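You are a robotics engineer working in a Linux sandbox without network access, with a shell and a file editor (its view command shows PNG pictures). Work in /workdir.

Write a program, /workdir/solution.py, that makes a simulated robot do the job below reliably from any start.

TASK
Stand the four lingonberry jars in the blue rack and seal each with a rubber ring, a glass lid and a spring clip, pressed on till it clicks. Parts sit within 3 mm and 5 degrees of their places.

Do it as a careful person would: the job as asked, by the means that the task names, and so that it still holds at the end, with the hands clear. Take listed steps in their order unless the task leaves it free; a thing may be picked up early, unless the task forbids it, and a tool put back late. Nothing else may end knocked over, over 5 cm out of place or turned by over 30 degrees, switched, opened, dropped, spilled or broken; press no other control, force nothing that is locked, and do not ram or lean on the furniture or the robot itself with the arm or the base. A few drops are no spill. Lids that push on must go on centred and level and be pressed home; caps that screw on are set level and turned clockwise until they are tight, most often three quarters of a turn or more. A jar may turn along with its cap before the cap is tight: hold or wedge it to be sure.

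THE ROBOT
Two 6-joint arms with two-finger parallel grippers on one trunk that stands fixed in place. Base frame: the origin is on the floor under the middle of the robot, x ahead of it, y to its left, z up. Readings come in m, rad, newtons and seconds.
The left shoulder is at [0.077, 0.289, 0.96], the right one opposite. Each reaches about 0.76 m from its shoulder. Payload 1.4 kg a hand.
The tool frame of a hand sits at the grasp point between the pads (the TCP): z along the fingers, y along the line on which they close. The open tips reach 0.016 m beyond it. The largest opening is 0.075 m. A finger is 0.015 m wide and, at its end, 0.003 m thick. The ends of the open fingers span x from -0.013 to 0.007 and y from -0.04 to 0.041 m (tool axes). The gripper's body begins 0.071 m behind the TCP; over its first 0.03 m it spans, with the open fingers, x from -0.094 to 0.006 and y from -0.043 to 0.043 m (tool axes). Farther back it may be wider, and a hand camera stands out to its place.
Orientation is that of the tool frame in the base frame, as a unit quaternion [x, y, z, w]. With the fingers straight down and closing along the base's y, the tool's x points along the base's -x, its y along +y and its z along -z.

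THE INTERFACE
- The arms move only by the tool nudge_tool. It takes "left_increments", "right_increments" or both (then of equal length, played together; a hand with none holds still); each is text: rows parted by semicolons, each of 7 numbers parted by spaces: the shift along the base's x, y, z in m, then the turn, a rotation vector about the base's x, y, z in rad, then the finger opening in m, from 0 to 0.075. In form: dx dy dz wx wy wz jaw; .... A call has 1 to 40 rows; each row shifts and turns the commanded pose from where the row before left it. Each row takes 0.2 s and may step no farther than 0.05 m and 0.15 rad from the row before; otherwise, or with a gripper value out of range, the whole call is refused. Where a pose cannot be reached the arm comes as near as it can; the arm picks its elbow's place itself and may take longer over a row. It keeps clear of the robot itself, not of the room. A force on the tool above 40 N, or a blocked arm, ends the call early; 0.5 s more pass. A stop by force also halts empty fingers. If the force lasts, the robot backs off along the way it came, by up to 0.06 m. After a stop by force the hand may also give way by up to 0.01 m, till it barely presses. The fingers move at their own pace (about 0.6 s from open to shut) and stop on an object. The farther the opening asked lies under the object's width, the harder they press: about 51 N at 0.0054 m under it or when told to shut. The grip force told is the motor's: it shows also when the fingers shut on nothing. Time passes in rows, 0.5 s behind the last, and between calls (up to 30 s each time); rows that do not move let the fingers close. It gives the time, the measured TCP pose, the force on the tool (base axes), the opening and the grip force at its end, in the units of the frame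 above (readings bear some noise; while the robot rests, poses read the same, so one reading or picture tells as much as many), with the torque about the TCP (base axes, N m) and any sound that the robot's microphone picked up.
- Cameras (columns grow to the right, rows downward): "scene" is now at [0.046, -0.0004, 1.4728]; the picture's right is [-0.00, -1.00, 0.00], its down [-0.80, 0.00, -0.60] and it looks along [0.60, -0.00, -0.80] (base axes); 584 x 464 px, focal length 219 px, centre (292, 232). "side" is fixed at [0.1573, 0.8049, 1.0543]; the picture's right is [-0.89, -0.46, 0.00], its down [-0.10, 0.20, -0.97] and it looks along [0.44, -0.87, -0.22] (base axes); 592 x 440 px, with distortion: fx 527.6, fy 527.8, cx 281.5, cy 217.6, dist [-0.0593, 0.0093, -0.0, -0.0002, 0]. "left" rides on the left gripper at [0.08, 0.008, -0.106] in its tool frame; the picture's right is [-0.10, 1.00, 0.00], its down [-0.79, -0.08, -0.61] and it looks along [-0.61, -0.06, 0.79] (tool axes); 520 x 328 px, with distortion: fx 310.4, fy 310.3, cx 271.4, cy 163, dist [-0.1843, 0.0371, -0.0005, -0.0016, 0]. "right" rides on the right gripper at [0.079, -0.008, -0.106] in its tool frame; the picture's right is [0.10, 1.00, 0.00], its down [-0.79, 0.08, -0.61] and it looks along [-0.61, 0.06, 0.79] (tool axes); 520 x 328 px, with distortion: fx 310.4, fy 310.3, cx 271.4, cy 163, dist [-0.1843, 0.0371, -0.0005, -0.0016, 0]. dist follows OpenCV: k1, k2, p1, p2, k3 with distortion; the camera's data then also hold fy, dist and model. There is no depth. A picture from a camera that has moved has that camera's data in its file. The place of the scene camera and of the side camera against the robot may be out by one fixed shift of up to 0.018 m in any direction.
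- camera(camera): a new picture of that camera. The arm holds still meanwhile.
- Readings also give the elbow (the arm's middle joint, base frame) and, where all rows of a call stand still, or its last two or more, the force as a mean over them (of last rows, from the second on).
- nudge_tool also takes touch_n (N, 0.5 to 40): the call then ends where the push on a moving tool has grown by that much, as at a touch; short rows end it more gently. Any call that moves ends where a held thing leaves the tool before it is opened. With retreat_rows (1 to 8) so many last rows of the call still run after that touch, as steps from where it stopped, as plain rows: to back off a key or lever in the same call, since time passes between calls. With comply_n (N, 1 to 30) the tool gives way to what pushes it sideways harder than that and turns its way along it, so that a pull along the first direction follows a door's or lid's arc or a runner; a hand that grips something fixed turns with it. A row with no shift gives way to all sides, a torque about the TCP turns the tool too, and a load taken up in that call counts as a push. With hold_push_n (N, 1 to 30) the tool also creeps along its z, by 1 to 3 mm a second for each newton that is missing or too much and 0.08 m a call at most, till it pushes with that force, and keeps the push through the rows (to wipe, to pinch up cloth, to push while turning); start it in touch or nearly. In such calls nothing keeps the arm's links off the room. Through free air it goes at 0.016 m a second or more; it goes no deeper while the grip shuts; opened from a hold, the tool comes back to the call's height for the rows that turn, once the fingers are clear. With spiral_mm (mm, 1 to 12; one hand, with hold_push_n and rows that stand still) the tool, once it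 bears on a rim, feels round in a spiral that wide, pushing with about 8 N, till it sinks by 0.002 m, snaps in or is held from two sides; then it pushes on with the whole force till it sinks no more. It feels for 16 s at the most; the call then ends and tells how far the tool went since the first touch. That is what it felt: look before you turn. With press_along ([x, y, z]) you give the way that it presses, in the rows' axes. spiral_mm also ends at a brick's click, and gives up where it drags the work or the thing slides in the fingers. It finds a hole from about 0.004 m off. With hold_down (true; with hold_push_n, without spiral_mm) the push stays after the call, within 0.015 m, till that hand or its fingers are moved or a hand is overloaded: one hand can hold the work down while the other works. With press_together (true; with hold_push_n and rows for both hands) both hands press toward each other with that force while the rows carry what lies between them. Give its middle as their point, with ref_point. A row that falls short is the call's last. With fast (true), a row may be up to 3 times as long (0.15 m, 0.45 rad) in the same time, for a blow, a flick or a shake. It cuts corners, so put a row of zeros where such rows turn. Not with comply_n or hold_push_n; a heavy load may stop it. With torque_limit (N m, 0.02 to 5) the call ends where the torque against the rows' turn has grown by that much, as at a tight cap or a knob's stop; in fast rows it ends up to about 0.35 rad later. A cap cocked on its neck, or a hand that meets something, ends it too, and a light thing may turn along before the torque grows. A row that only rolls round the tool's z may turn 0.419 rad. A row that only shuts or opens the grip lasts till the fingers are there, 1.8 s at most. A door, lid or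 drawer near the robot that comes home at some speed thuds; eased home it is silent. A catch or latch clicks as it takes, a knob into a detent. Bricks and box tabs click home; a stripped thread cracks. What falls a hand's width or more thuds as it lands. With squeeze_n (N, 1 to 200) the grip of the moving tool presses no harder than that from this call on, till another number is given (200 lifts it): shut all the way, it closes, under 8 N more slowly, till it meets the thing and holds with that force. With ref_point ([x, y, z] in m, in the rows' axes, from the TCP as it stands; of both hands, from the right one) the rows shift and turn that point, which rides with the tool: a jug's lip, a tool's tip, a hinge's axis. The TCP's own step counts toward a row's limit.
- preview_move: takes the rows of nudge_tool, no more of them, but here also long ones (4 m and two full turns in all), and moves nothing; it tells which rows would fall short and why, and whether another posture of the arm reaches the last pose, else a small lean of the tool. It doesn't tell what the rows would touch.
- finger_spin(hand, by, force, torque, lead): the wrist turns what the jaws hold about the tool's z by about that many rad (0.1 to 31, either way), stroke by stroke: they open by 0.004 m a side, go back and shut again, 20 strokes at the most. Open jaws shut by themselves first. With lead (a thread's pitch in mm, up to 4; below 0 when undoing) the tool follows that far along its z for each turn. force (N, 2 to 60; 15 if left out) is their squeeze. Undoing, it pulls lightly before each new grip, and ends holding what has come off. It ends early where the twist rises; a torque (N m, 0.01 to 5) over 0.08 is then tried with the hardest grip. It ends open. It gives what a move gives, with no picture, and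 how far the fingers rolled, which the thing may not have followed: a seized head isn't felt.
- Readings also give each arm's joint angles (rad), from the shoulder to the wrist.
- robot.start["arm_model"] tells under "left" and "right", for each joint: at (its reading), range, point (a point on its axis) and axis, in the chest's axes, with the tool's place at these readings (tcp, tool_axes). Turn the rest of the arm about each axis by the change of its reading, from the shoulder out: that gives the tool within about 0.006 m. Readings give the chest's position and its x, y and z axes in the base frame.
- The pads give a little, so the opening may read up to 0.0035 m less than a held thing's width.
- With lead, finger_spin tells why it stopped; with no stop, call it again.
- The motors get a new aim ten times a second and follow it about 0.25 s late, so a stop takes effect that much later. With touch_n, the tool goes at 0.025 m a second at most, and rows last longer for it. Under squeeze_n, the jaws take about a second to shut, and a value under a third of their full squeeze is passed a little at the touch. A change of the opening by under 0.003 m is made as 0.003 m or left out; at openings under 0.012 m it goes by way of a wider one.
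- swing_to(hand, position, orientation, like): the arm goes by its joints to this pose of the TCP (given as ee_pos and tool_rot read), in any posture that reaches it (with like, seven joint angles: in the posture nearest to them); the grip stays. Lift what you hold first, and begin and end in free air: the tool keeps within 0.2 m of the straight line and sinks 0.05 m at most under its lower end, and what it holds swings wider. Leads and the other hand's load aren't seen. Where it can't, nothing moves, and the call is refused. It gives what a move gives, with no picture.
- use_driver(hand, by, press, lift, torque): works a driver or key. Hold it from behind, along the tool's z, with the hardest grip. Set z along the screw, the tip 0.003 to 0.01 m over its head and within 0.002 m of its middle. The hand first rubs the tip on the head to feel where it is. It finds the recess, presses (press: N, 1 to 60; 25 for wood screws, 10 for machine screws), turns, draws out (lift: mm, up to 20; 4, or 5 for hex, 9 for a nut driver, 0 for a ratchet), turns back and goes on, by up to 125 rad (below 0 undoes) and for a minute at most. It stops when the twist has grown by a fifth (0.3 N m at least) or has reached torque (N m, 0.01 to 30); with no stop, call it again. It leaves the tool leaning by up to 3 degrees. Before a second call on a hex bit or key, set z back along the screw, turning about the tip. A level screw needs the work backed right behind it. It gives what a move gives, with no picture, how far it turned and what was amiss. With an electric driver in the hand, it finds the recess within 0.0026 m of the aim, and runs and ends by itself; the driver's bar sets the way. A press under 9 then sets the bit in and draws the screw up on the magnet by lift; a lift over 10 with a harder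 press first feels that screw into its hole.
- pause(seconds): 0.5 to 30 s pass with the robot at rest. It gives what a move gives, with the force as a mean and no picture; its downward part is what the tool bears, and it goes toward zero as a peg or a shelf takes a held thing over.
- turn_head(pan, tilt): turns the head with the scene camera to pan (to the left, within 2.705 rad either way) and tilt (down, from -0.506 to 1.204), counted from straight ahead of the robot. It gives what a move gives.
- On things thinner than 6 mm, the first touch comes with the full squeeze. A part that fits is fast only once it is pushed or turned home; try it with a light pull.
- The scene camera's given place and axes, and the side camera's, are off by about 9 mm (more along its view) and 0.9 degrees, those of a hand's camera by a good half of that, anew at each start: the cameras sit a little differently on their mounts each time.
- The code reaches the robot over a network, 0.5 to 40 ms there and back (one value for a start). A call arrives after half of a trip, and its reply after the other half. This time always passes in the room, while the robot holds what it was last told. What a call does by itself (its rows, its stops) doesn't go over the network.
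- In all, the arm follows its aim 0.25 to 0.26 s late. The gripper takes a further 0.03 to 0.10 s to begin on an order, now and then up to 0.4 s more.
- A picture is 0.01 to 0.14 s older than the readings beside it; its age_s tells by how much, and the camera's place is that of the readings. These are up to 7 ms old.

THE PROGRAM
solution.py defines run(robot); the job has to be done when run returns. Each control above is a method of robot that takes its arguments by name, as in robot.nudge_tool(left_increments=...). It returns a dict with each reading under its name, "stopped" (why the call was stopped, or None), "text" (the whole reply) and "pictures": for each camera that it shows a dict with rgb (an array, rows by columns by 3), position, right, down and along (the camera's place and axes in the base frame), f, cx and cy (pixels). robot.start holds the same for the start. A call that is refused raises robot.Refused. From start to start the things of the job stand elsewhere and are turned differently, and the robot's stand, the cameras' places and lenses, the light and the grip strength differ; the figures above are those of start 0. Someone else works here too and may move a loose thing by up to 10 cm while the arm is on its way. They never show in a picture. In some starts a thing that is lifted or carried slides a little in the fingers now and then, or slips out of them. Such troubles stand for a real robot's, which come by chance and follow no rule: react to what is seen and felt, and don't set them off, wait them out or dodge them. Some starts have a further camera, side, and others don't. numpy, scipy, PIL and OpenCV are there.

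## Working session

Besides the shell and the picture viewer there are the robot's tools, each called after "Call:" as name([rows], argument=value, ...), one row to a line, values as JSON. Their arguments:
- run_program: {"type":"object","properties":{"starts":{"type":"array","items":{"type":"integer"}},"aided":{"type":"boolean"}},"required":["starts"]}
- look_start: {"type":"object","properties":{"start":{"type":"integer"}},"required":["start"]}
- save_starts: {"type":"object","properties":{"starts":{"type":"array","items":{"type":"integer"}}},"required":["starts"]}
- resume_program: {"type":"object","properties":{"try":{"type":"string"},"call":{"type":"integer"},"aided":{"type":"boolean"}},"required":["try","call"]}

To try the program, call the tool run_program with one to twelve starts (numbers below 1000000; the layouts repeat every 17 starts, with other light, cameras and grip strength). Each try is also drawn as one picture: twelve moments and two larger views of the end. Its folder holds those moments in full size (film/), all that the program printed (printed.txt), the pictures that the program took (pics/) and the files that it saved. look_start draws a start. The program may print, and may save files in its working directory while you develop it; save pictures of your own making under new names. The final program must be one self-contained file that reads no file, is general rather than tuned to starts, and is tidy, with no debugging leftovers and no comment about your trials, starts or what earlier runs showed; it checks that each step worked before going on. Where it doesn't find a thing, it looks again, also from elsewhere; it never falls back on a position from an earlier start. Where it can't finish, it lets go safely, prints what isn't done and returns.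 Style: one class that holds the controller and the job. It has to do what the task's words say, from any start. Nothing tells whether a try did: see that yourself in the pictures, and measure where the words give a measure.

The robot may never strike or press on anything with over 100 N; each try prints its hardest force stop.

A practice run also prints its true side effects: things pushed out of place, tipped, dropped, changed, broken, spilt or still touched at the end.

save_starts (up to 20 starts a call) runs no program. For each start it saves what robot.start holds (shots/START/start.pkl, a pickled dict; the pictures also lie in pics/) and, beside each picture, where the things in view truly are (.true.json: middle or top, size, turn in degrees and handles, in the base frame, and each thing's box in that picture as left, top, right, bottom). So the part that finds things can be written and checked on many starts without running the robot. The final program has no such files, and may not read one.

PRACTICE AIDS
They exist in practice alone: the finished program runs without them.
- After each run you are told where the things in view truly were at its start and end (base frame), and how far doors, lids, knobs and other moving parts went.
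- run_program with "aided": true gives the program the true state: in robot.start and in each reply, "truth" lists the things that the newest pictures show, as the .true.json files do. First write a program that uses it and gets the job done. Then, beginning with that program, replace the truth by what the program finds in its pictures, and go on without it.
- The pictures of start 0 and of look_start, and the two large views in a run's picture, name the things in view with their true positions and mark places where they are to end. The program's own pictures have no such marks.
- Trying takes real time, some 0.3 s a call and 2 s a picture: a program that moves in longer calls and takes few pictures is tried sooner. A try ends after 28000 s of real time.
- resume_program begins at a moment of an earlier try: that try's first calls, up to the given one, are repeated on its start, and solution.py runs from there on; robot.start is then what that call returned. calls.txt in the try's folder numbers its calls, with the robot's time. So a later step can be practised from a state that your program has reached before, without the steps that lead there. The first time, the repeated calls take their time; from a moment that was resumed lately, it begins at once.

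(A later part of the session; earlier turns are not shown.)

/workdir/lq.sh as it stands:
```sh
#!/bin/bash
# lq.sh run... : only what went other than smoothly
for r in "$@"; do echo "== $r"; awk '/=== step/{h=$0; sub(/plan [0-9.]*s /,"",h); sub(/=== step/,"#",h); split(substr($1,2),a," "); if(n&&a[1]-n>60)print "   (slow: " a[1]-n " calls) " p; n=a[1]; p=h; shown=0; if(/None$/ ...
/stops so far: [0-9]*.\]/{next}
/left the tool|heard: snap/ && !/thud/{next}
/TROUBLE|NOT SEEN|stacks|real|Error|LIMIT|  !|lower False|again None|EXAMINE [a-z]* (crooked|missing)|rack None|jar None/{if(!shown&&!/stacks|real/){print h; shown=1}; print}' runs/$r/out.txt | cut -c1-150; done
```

Call:
run_program(starts=[40,42,44,51,54,58], aided=true)

```text
start 40: the program ran to its end; ended at 1164 s after 670 calls; force stops 0; side effects: none; picture: runs/060_start40/film.png
truly, at the start (base frame, m): preserving rack middle [0.425, -0.11, 0.759], turned 82.0 degrees; lingonberry jar middle [0.602, 0.298, 0.776], turned -112.0 degrees; rubber ring middle [0.504, 0.114, 0.767], turned -84.0 degrees; glass lid middle [0.517, 0.203, 0.756], turned 169.0 degrees; lingonberry jar middle [0.494, -0.5, 0.786], turned -90.0 degrees; rubber ring middle [0.492, -0.3, 0.767], turned -90.0 degrees; glass lid middle [0.407, -0.402, 0.756], turned 54.0 degrees; lingonberry jar middle [0.314, 0.296, 0.786], turned -84.0 degrees; rubber ring middle [0.334, 0.097, 0.767], turned -84.0 degrees; glass lid middle [0.399, 0.304, 0.756], turned -84.0 degrees; lingonberry jar middle [0.28, -0.615, 0.768], turned -6.0 degrees; rubber ring middle [0.322, -0.301, 0.767], turned -90.0 degrees; glass lid middle [0.409, -0.501, 0.756], turned -90.0 degrees; spring clip middle [0.426, 0.106,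 0.772], turned -84.0 degrees; spring clip middle [0.597, -0.444, 0.762], turned -85.0 degrees; spring clip middle [0.328, 0.202, 0.772], turned -34.0 degrees
truly, at the end (base frame, m): preserving rack middle [0.425, -0.11, 0.759], turned 82.0 degrees; lingonberry jar middle [0.368, -0.153, 0.784], turned 146.0 degrees; rubber ring middle [0.383, -0.054, 0.813], turned -100.0 degrees; glass lid middle [0.483, -0.067, 0.821], turned 140.0 degrees; lingonberry jar middle [0.469, -0.167, 0.784], turned -45.0 degrees; rubber ring middle [0.47, -0.167, 0.813], turned -74.0 degrees; glass lid middle [0.47, -0.167, 0.821], turned 105.0 degrees; lingonberry jar middle [0.383, -0.054, 0.784], turned -131.0 degrees; rubber ring middle [0.483, -0.067, 0.813], turned -127.0 degrees; glass lid middle [0.384, -0.054, 0.821], turned -132.0 degrees; lingonberry jar middle [0.482, -0.067, 0.784], turned 127.0 degrees; rubber ring middle [0.368, -0.152, 0.813], turned -54.0 degrees; glass lid middle [0.368, -0.153, 0.821], turned -32.0 degrees; spring clip middle [0.475, -0.17, 0.826], turned -116.0 degrees; spring clip middle [0.488, -0.063, 0.826], turned -53.0 degrees; spring clip middle [0.389, -0.051, 0.826], turned -63.0 degrees

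start 42: the program ran to its end; ended at 1025 s after 600 calls; force stops 0; side effects: none; picture: runs/060_start42/film.png
truly, at the start (base frame, m): preserving rack middle [0.389, -0.016, 0.759], turned -85.0 degrees; lingonberry jar middle [0.486, 0.386, 0.786], turned -54.0 degrees; rubber ring middle [0.46, 0.18, 0.767], turned -90.0 degrees; glass lid middle [0.442, 0.301, 0.756], turned 8.0 degrees; lingonberry jar middle [0.559, -0.409, 0.776], turned -148.0 degrees; rubber ring middle [0.441, -0.203, 0.767], turned -87.0 degrees; glass lid middle [0.478, -0.304, 0.756], turned -110.0 degrees; lingonberry jar middle [0.258, 0.407, 0.786], turned 179.0 degrees; rubber ring middle [0.29, 0.18, 0.767], turned -90.0 degrees; glass lid middle [0.369, 0.431, 0.755], turned -68.0 degrees; lingonberry jar middle [0.27, -0.448, 0.786], turned 83.0 degrees; rubber ring middle [0.272, -0.213, 0.767], turned -87.0 degrees; glass lid middle [0.368, -0.408, 0.756], turned -87.0 degrees; spring clip middle [0.38, 0.214, 0.772], turned -96.0 degrees; spring clip middle [0.376, -0.301, 0.772], turned 134.0 degrees; spring clip middle [0.243, 0.3, 0.765], turned 15.0 degrees
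truly, at the end (base frame, m): preserving rack middle [0.389, -0.016, 0.759], turned -85.0 degrees; lingonberry jar middle [0.435, 0.039, 0.784], turned -103.0 degrees; rubber ring middle [0.344, -0.071, 0.813], turned -123.0 degrees; glass lid middle [0.335, 0.028, 0.821], turned -39.0 degrees; lingonberry jar middle [0.444, -0.06, 0.784], turned -118.0 degrees; rubber ring middle [0.444, -0.06, 0.813], turned -56.0 degrees; glass lid middle [0.344, -0.071, 0.821], turned -70.0 degrees; lingonberry jar middle [0.344, -0.071, 0.784], turned 97.0 degrees; rubber ring middle [0.435, 0.039, 0.813], turned -52.0 degrees; glass lid middle [0.436, 0.039, 0.821], turned -155.0 degrees; lingonberry jar middle [0.335, 0.029, 0.784], turned -176.0 degrees; rubber ring middle [0.336, 0.028, 0.813], turned -87.0 degrees; glass lid middle [0.444, -0.06, 0.821], turned -21.0 degrees; spring clip middle [0.441, 0.036, 0.826], turned -116.0 degrees; spring clip middle [0.443, -0.067, 0.826], turned 167.0 degrees; spring clip middle [0.342, 0.029, 0.826], turned -88.0 degrees

start 44: the program ran to its end; ended at 1808 s after 942 calls; force stops 0; side effects: none; picture: runs/060_start44/film.png
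truly, at the start (base frame, m): preserving rack middle [0.501, -0.092, 0.759], turned -90.0 degrees; lingonberry jar middle [0.6, 0.308, 0.786], turned 125.0 degrees; rubber ring middle [0.561, 0.094, 0.767], turned -92.0 degrees; glass lid middle [0.583, 0.22, 0.756], turned -175.0 degrees; lingonberry jar middle [0.632, -0.501, 0.776], turned 30.0 degrees; rubber ring middle [0.56, -0.3, 0.767], turned -90.0 degrees; glass lid middle [0.525, -0.515, 0.756], turned -146.0 degrees; lingonberry jar middle [0.392, 0.331, 0.786], turned -118.0 degrees; rubber ring middle [0.391, 0.099, 0.767], turned -92.0 degrees; glass lid middle [0.484, 0.31, 0.756], turned 165.0 degrees; lingonberry jar middle [0.391, -0.613, 0.768], turned 9.0 degrees; rubber ring middle [0.39, -0.3, 0.767], turned -90.0 degrees; glass lid middle [0.667, -0.332, 0.746], turned -102.0 degrees; spring clip middle [0.483, 0.096, 0.772], turned -92.0 degrees; spring clip middle [0.541, -0.395, 0.772], turned 105.0 degrees; spring clip middle [0.462, 0.203, 0.772], turned -26.0 degrees
truly, at the end (base frame, m): preserving rack middle [0.501, -0.092, 0.759], turned -90.0 degrees; lingonberry jar middle [0.45, -0.141, 0.784], turned 68.0 degrees; rubber ring middle [0.452, -0.041, 0.813], turned -131.0 degrees; glass lid middle [0.449, -0.14, 0.821], turned 154.0 degrees; lingonberry jar middle [0.55, -0.143, 0.784], turned 66.0 degrees; rubber ring middle [0.575, -0.295, 0.765], turned -52.0 degrees; glass lid middle [0.525, -0.515, 0.756], turned -147.0 degrees; lingonberry jar middle [0.452, -0.042, 0.784], turned -159.0 degrees; rubber ring middle [0.55, -0.143, 0.813], turned -98.0 degrees; glass lid middle [0.506, 0.311, 0.756], turned 166.0 degrees; lingonberry jar middle [0.492, -0.104,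 0.776], turned -131.0 degrees; rubber ring middle [0.449, -0.14, 0.813], turned -82.0 degrees; glass lid middle [0.549, -0.142, 0.821], turned -67.0 degrees; spring clip middle [0.486, 0.097, 0.772], turned -91.0 degrees; spring clip middle [0.545, -0.147, 0.826], turned 134.0 degrees; spring clip middle [0.456, -0.137, 0.826], turned -62.0 degrees

start 51: the program did not end by itself; ended at 953 s after 545 calls; force stops 0; side effects: preserve clip1 is still touched; picture: runs/060_start51/film.png
truly, at the start (base frame, m): preserving rack middle [0.513, -0.068, 0.759], turned -87.0 degrees; lingonberry jar middle [0.678, 0.33, 0.768], turned 80.0 degrees; rubber ring middle [0.56, 0.13, 0.767], turned -90.0 degrees; glass lid middle [0.64, 0.208, 0.746], turned -118.0 degrees; lingonberry jar middle [0.636, -0.449, 0.776], turned 135.0 degrees; rubber ring middle [0.551, -0.249, 0.767], turned -87.0 degrees; glass lid middle [0.578, -0.322, 0.756], turned 74.0 degrees; lingonberry jar middle [0.392, 0.347, 0.786], turned -90.0 degrees; rubber ring middle [0.39, 0.13, 0.767], turned -90.0 degrees; glass lid middle [0.475, 0.33, 0.756], turned -90.0 degrees; lingonberry jar middle [0.393, -0.459, 0.786], turned -87.0 degrees; rubber ring middle [0.381, -0.259, 0.767], turned -87.0 degrees; glass lid middle [0.478, -0.454, 0.756], turned -87.0 degrees; spring clip middle [0.468, 0.217, 0.772], turned 122.0 degrees; spring clip middle [0.472, -0.251, 0.772], turned -62.0 degrees; spring clip middle [0.359, 0.205, 0.77], turned -115.0 degrees
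truly, at the end (base frame, m): preserving rack middle [0.513, -0.068, 0.759], turned -87.0 degrees; lingonberry jar middle [0.501, -0.06, 0.783], turned 68.0 degrees; rubber ring middle [0.561, -0.016, 0.813], turned -119.0 degrees; glass lid middle [0.562, -0.016, 0.821], turned -112.0 degrees; lingonberry jar middle [0.561, -0.016, 0.784], turned 180.0 degrees; rubber ring middle [0.553, -0.249, 0.767], turned -87.0 degrees; glass lid middle [0.565, -0.114, 0.821], turned 126.0 degrees; lingonberry jar middle [0.466, -0.122, 0.784], turned -144.0 degrees; rubber ring middle [0.566, -0.115, 0.813], turned -144.0 degrees; glass lid middle [0.476, 0.332, 0.756], turned -90.0 degrees; lingonberry jar middle [0.566, -0.115, 0.784], turned -39.0 degrees; rubber ring middle [0.466, -0.121, 0.813], turned -108.0 degrees; glass lid middle [0.467, -0.121, 0.821], turned -43.0 degrees; spring clip middle [0.469, 0.219, 0.772], turned 121.0 degrees; spring clip middle [0.489, -0.192, 0.893], turned -45.0 degrees; spring clip middle [0.569, -0.121, 0.826], turned -155.0 degrees

start 54: the program ran to its end; ended at 1048 s after 618 calls; force stops 0; side effects: none; picture: runs/060_start54/film.png
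truly, at the start (base frame, m): preserving rack middle [0.401, 0.039, 0.759], turned -87.0 degrees; lingonberry jar middle [0.522, 0.457, 0.776], turned -79.0 degrees; rubber ring middle [0.465, 0.236, 0.767], turned -84.0 degrees; glass lid middle [0.497, 0.327, 0.756], turned 147.0 degrees; lingonberry jar middle [0.451, -0.343, 0.786], turned -88.0 degrees; rubber ring middle [0.444, -0.143, 0.767], turned -88.0 degrees; glass lid middle [0.564, -0.249, 0.746], turned 127.0 degrees; lingonberry jar middle [0.29, 0.437, 0.786], turned 92.0 degrees; rubber ring middle [0.296, 0.22, 0.767], turned -84.0 degrees; glass lid middle [0.383, 0.454, 0.756], turned -149.0 degrees; lingonberry jar middle [0.256, -0.455, 0.768], turned -6.0 degrees; rubber ring middle [0.274, -0.149, 0.767], turned -88.0 degrees; glass lid middle [0.356, -0.362, 0.756], turned 104.0 degrees; spring clip middle [0.387, 0.229, 0.772], turned -84.0 degrees; spring clip middle [0.367, -0.197, 0.772], turned 6.0 degrees; spring clip middle [0.307, 0.334, 0.772], turned 87.0 degrees
truly, at the end (base frame, m): preserving rack middle [0.401, 0.039, 0.759], turned -87.0 degrees; lingonberry jar middle [0.35, 0.087, 0.784], turned -122.0 degrees; rubber ring middle [0.449, 0.092, 0.813], turned -99.0 degrees; glass lid middle [0.35, 0.087, 0.821], turned 104.0 degrees; lingonberry jar middle [0.453, -0.007, 0.784], turned -46.0 degrees; rubber ring middle [0.454, -0.007, 0.813], turned -83.0 degrees; glass lid middle [0.453, -0.008, 0.821], turned 158.0 degrees; lingonberry jar middle [0.449, 0.092, 0.784], turned -1.0 degrees; rubber ring middle [0.349, 0.087, 0.813], turned 179.0 degrees; glass lid middle [0.448, 0.092, 0.821], turned 107.0 degrees; lingonberry jar middle [0.355, -0.013, 0.784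], turned 53.0 degrees; rubber ring middle [0.355, -0.012, 0.813], turned -75.0 degrees; glass lid middle [0.354, -0.012, 0.821], turned 158.0 degrees; spring clip middle [0.46, -0.01, 0.826], turned -110.0 degrees; spring clip middle [0.345, 0.092, 0.826], turned 41.0 degrees; spring clip middle [0.447, 0.098, 0.826], turned 19.0 degrees

start 58: the program ran to its end; ended at 1100 s after 650 calls; force stops 0; side effects: none; picture: runs/060_start58/film.png
truly, at the start (base frame, m): preserving rack middle [0.443, 0.04, 0.759], turned 80.0 degrees; lingonberry jar middle [0.671, 0.453, 0.768], turned -88.0 degrees; rubber ring middle [0.56, 0.23, 0.767], turned -90.0 degrees; glass lid middle [0.582, 0.334, 0.756], turned -78.0 degrees; lingonberry jar middle [0.655, -0.254, 0.776], turned 142.0 degrees; rubber ring middle [0.56, -0.15, 0.767], turned -90.0 degrees; glass lid middle [0.552, -0.207, 0.756], turned 55.0 degrees; lingonberry jar middle [0.39, 0.43, 0.786], turned -90.0 degrees; rubber ring middle [0.39, 0.23, 0.767], turned -90.0 degrees; glass lid middle [0.48, 0.477, 0.756], turned 147.0 degrees; lingonberry jar middle [0.348, -0.379, 0.786], turned -6.0 degrees; rubber ring middle [0.39, -0.15, 0.767], turned -90.0 degrees; glass lid middle [0.475, -0.35, 0.756], turned -90.0 degrees; spring clip middle [0.482, 0.23, 0.772], turned -90.0 degrees; spring clip middle [0.577, -0.358, 0.772], turned -63.0 degrees; spring clip middle [0.456, 0.34, 0.772], turned 169.0 degrees
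truly, at the end (base frame, m): preserving rack middle [0.443, 0.04, 0.759], turned 80.0 degrees; lingonberry jar middle [0.501, 0.081, 0.784], turned -107.0 degrees; rubber ring middle [0.5, 0.081, 0.813], turned -123.0 degrees; glass lid middle [0.5, 0.081, 0.821], turned -109.0 degrees; lingonberry jar middle [0.484, -0.018, 0.784], turned 172.0 degrees; rubber ring middle [0.484, -0.018, 0.813], turned -136.0 degrees; glass lid middle [0.386, 0.0, 0.821], turned 11.0 degrees; lingonberry jar middle [0.402, 0.099, 0.784], turned -100.0 degrees; rubber ring middle [0.402, 0.098, 0.813], turned -105.0 degrees; glass lid middle [0.402, 0.098, 0.821], turned 65.0 degrees; lingonberry jar middle [0.385, -0.001, 0.784], turned 52.0 degrees; rubber ring middle [0.386, 0.0, 0.813], turned -62.0 degrees; glass lid middle [0.485, -0.018, 0.821], turned -51.0 degrees; spring clip middle [0.507, 0.079, 0.826], turned -107.0 degrees; spring clip middle [0.487, -0.012, 0.826], turned -25.0 degrees; spring clip middle [0.397, 0.094, 0.826], turned 134.0 degrees
```

```bash
cd /workdir && ./lq.sh $(ls runs | grep ^060_) | grep -v "EXAMINE ring crooked" | awk '/^\[[0-9]* [0-9]*s\] #/{h=$0;next}{if(h!=""&&!/^==|stacks|real|slow/)print h; h=""; print}'
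```

```text
== 060_start40
[107 190s] # 3 jar known 2 left [0.594 0.299 0.738] tilt 0.9 cost 0.7 lean 20 yaw -0 side 0
[120 216s] TROUBLE the jar is not in the hand
   (slow: 70 calls) [260 464s] # 8 ring known 2 right [ 0.478 -0.311  0.766] tilt 2.1 cost 0.0 lean 10 yaw -2 side -1
   (slow: 71 calls) [330 573s] # 9 ring known 1 right [ 0.303 -0.312  0.766] tilt 2.1 cost 0.2 lean 10 yaw -33 side -1
[478 814s] # 13 lid known 1 left [0.39  0.307 0.749] tilt 1.9 cost 0.0 lean 10 yaw 1 side 0
[500 855s]  lower False load off seat (0.8 -0.5 5.7)
[610 1044s] # 17 clip known 1 None
[614 1053s]  NOT SEEN [0.7021 0.1467 0.739 ] tilt 32.3 score 0.61 ([0.389, -0.051, 0.826], 0)
[670 1164s] stacks [4, 4, 4, 4]
[670 1164s] real 1737
== 060_start42
[52 85s] # 1 jar known 4 left [0.466 0.395 0.747] tilt 0.8 cost 0.3 lean 10 yaw 13 side 0
[72 125s]  lower False load off seat (4.1 -2.8 13.7)
[386 650s] # 10 lid known 3 left [0.425 0.307 0.745] tilt 2.1 cost 0.0 lean 10 yaw 1 side 0
[405 684s]  lower False load off seat (2.0 -2.2 6.0)
[600 1025s] stacks [4, 4, 4, 4]
[600 1025s] real 1530
== 060_start44
[103 184s] # 3 jar known 2 right [ 0.389 -0.574  0.768] tilt 85.4 cost 0.4 lean 15 yaw 0 side 0
[140 254s]  jar None
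[140 254s]  EXAMINE jar missing tilt 0.0 0.83 (-0.0 0.0 1.7) truth (0.791, 37, '(0.0 0.0)')
[146 262s]  jar None
[146 262s]  EXAMINE jar missing tilt 0.0 0.83 (4.3 -1.3 1.7) truth (0.791, 37, '(0.0 0.0)')
[149 265s] # 4 jar known 2 right [ 0.528 -0.158  0.745] tilt 1.9 cost 0.1 lean 15 yaw 17 side 0
[177 317s]  jar None
[177 317s]  EXAMINE jar missing tilt 0.0 0.51 (0.0 0.0 -0.1) truth (0.777, 179, '(0.0 0.0)')
[183 325s]  jar None
[183 325s]  EXAMINE jar missing tilt 0.0 0.51 (3.1 -4.6 -0.1) truth (0.777, 179, '(0.0 0.0)')
[254 458s] # 8 ring known 4 right [ 0.559 -0.3    0.766] tilt 2.0 cost 0.7 lean 25 yaw 0 side -1
[284 509s]  jar None
[292 531s]  jar None
[300 554s]  jar None
[304 562s] TROUBLE the place for the ring can't be seen
[361 666s] # 10 ring known 3 right [ 0.57  -0.29   0.763] tilt 0.0 cost 0.8 lean 25 yaw 16 side -1
[377 695s]  jar None
[385 716s]  jar None
[393 738s]  jar None
[397 746s] TROUBLE the place for the ring can't be seen
[409 772s]  jar None
[409 772s]  EXAMINE jar missing tilt 0.0 0.59 (2.1 0.6 0.0) truth (0.788, 165, '(0.0 0.0)')
[454 844s] # 12 ring known 2 left [0.556 0.104 0.766] tilt 2.2 cost 0.2 lean 15 yaw -7 side -1
[502 942s] TROUBLE something is in the fingers' way
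[502 942s] # 13 ring known 2 right [ 0.451 -0.039  0.818] tilt 12.0 cost 0.2 lean 10 yaw 64 side -1
[510 962s] TROUBLE the ring is not in the hand
[512 964s] # 14 ring known 2 left [ 0.453 -0.038  0.817] tilt 12.1 cost 0.3 lean 15 yaw -71 side 1
[524 991s] TROUBLE something is in the fingers' way
[526 993s] # 15 ring known 2 right [ 0.455 -0.037  0.812] tilt 0.5 cost 0.7 lean 10 yaw 34 side -1
[533 1010s] TROUBLE something is in the fingers' way
[535 1012s] # 16 ring known 2 left [ 0.457 -0.038  0.811] tilt 1.0 cost 1.1 lean 15 yaw -70 side -1
[544 1035s] TROUBLE something is in the fingers' way
[546 1036s] # 17 ring known 2 left [ 0.457 -0.038  0.812] tilt 0.5 cost 1.3 lean 15 yaw -10 side 1
[554 1054s] TROUBLE something is in the fingers' way
[556 1056s] # 18 ring known 2 right [ 0.455 -0.038  0.812] tilt 0.2 cost 1.6 lean 10 yaw 64 side -1
[566 1080s] TROUBLE the ring is not in the hand
[568 1082s] # 19 ring known 2 left [ 0.456 -0.04   0.813] tilt 0.5 cost 2.0 lean 15 yaw -56 side -1
[577 1105s] TROUBLE something is in the fingers' way
[579 1107s] # 20 ring known 2 right [ 0.454 -0.037  0.812] tilt 0.3 cost 2.1 lean 10 yaw 19 side -1
[587 1126s] TROUBLE the ring is not in the hand
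[589 1128s] # 21 ring known 2 right [ 0.454 -0.039  0.812] tilt 0.3 cost 2.5 lean 10 yaw 79 side -1
[595 1140s] TROUBLE something is in the fingers' way
[597 1142s] # 22 ring known 2 left [ 0.455 -0.039  0.812] tilt 0.4 cost 2.8 lean 15 yaw -11 side 1
[606 1165s] TROUBLE something is in the fingers' way
[608 1167s] # 23 ring known 2 left [ 0.453 -0.039  0.811] tilt 0.5 cost 3.0 lean 15 yaw -56 side -1
[616 1184s] TROUBLE something is in the fingers' way
[618 1186s] # 24 lid known 4 left [0.58  0.224 0.744] tilt 5.0 cost 1.3 lean 30 yaw -23 side 0
[646 1235s]  EXAMINE lid crooked tilt 0.2 0.80 (-0.5 2.4 3.7) truth (0.824, 10, '(-4.0 5.0)')
[659 1261s]  jar None
[659 1261s] # 25 lid known 3 left [0.479 0.316 0.749] tilt 4.5 cost 6.6 lean 45 yaw 2 side 0
[671 1283s] TROUBLE the lid can't be brought to its place as it lies in the hand
[784 1483s] # 30 jar known 1 left [ 0.554 -0.04   0.751] tilt 14.3 cost 2.7 lean 40 yaw -34 side 0
[805 1526s]  rack None
[808 1534s]  lower False load off seat (8.7 -6.0 11.6)
[813 1542s]  rack None
[815 1547s]  lower False load off seat (8.4 -4.7 11.2)
[820 1556s]  rack None
[822 1561s]  lower False load off seat (12.3 -6.4 11.8)
[825 1565s]  rack None
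[827 1570s]  lower False load off seat (8.5 -5.1 11.5)
[832 1578s]  rack None
[835 1586s]  lower False load off seat (11.3 -3.9 11.5)
[839 1592s]  rack None
[842 1600s]  lower False load off seat (8.4 -8.7 11.1)
[843 1601s] TROUBLE the jar doesn't go down onto its seat
[853 1622s]  jar None
[853 1622s]  EXAMINE jar missing tilt 0.0 0.52 (14.0 -2.3 6.1) truth (0.776, 87, '(0.0 0.0)')
[859 1630s]  jar None
[859 1630s]  EXAMINE jar missing tilt 0.0 0.52 (12.2 -1.7 6.1) truth (0.776, 87, '(0.0 0.0)')
   (slow: 86 calls) [784 1483s] # 30 jar known 1 left [ 0.554 -0.04   0.751] tilt 14.3 cost 2.7 lean 40 yaw -34 side 0
[924 1772s] # 33 ring known 2 right [ 0.456 -0.039  0.812] tilt 0.4 cost 3.1 lean 10 yaw 33 side 1
[932 1791s] TROUBLE the ring is not in the hand
[934 1794s] # 34 ring known 2 right [ 0.453 -0.039  0.812] tilt 0.5 cost 3.5 lean 10 yaw 79 side 1
[940 1806s] TROUBLE something is in the fingers' way
[942 1808s] # 35 ring known 2 left [ 0.456 -0.04   0.812] tilt 0.3 cost 3.8 lean 15 yaw -11 side 1
[942 1808s] LIMIT
[942 1808s] stacks [4, 1, 4, 0]
[942 1808s] real 2663
== 060_start51
[81 146s] # 2 jar known 3 left [0.645 0.323 0.763] tilt 87.3 cost 5.3 lean 15 yaw 0 side 0
[117 209s]  jar None
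[117 209s]  EXAMINE jar missing tilt 0.0 0.63 (0.0 0.0 -0.1) truth (0.783, 71, '(0.0 0.0)')
[123 217s]  jar None
[123 217s]  EXAMINE jar missing tilt 0.0 0.63 (5.2 -7.2 -0.1) truth (0.783, 71, '(0.0 0.0)')
[185 333s] # 5 jar known 1 right [ 0.499 -0.051  0.777] tilt 87.6 cost 0.4 lean 10 yaw 0 side 0
[191 339s]  NOT SEEN [ 0.4478 -0.0007  0.7659] tilt 87.9 score 0.52 ([0.467, -0.03, 0.783], 71)
[194 343s] TROUBLE the jar is not where it was
[196 348s] # 6 jar known 1 right [ 0.489 -0.045  0.766] tilt 88.2 cost 0.0 lean 10 yaw 0 side 0
[227 401s]  rack None
[236 417s]  jar None
[236 417s]  EXAMINE jar missing tilt 0.0 0.53 (0.0 -0.0 -0.5) truth (0.788, 135, '(0.0 0.0)')
[242 428s]  jar None
[242 428s]  EXAMINE jar missing tilt 0.0 0.53 (3.7 2.5 -0.5) truth (0.788, 135, '(0.0 0.0)')
[274 488s] # 8 jar known 1 None
[277 495s]  NOT SEEN [ 0.4968 -0.0565  0.7824] tilt 87.2 score 0.54 ([0.508, -0.08, 0.788], 135)
== 060_start54
[356 594s] # 9 lid known 4 left [0.36  0.469 0.744] tilt 4.7 cost 0.0 lean 10 yaw 29 side 0
[365 612s] TROUBLE the lid is not in the hand
[426 716s] # 12 lid known 2 right [ 0.557 -0.237  0.734] tilt 6.4 cost 2.9 lean 25 yaw 7 side 0
[447 753s]  lower False load off seat (4.6 2.7 6.9)
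[618 1048s] stacks [4, 4, 4, 4]
[618 1048s] real 1555
== 060_start58
[122 216s] # 3 jar known 2 left [0.403 0.419 0.749] tilt 0.9 cost 0.3 lean 10 yaw 19 side 0
[131 236s] TROUBLE the jar is not in the hand
   (slow: 72 calls) [294 506s] # 8 ring known 2 right [ 0.562 -0.167  0.766] tilt 2.4 cost 0.4 lean 15 yaw 45 side -1
[650 1100s] stacks [4, 4, 4, 4]
[650 1100s] real 1625
```

```bash
cd /workdir && wc -l src/*.py job.py && awk -F'[][ ]' '($2>=100 && $2<=146)' runs/060_start44/out.txt | cut -c1-220
```

```text
   554 src/a_base.py
   289 src/b_vis.py
   363 src/c_arm.py
   162 src/d_find.py
   120 src/d_plan.py
   178 src/d_take.py
   133 src/d_zput.py
   133 src/d_zzjob.py
  1932 job.py
  3864 total
[103 184s]  jar ('(0.3 -0.0 0.6)', 0.69)
[103 184s]  EXAMINE jar seated tilt 0.0 0.72 (-0.0 -0.0 1.0) truth (0.784, 0, '(0.0 0.0)')
[103 184s] === step 3 jar known 2 plan 0.9s right [ 0.389 -0.574  0.768] tilt 85.4 cost 0.4 lean 15 yaw 0 side 0
[107 192s]  seen [ 0.3891 -0.5774  0.7657] tilt 88.3 score 0.83 ([0.391, -0.613, 0.768], 88)
[112 202s]  again (2.8 9.1 0.0)
[114 207s]  in err (0.3 -0.6 0.1)
[118 213s]  load (1.3 0.7 69.5) d (-54.3 0.7 74.8) pitch -10.0 roll 2.7 score 0.55/0.01 w 0.0566
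[120 217s]  load (3.0 7.0 68.3) d (1.7 6.3 -1.2) pitch -2.2 roll -4.8 score 0.52/0.49 w 0.0566
[122 219s]  load (3.0 7.0 68.3) d (0.5 -0.1 -1.6) pitch -2.3 roll -4.9 score 0.49/0.51 w 0.0564
[123 219s]  load (3.5 6.9 66.5) d (0.5 -0.1 -1.7) pitch -2.3 roll -5.0 score 0.53/0.49 w 0.0564
[126 228s]  load (3.5 6.9 66.5) d (-0.6 -6.6 -0.6) pitch -2.8 roll 2.9 score 0.47/0.45 w 0.0564
[126 228s]  rack ('(3.3 -3.4 -0.7)', 0.88, 146)
[131 238s]  load (3.4 0.4 65.1) d (-0.1 -6.5 -1.4) pitch -2.9 roll 2.4 score 0.49/0.43 w 0.0564
[131 238s]  rack ('(0.2 0.8 1.4)', 0.8, 84)
[135 248s]  lower True load off seat (-2.8 -0.4 -4.1)
[140 254s]  jar None
[140 254s]  EXAMINE jar missing tilt 0.0 0.83 (-0.0 0.0 1.7) truth (0.791, 37, '(0.0 0.0)')
[146 262s]  jar None
[146 262s]  EXAMINE jar missing tilt 0.0 0.83 (4.3 -1.3 1.7) truth (0.791, 37, '(0.0 0.0)')
```

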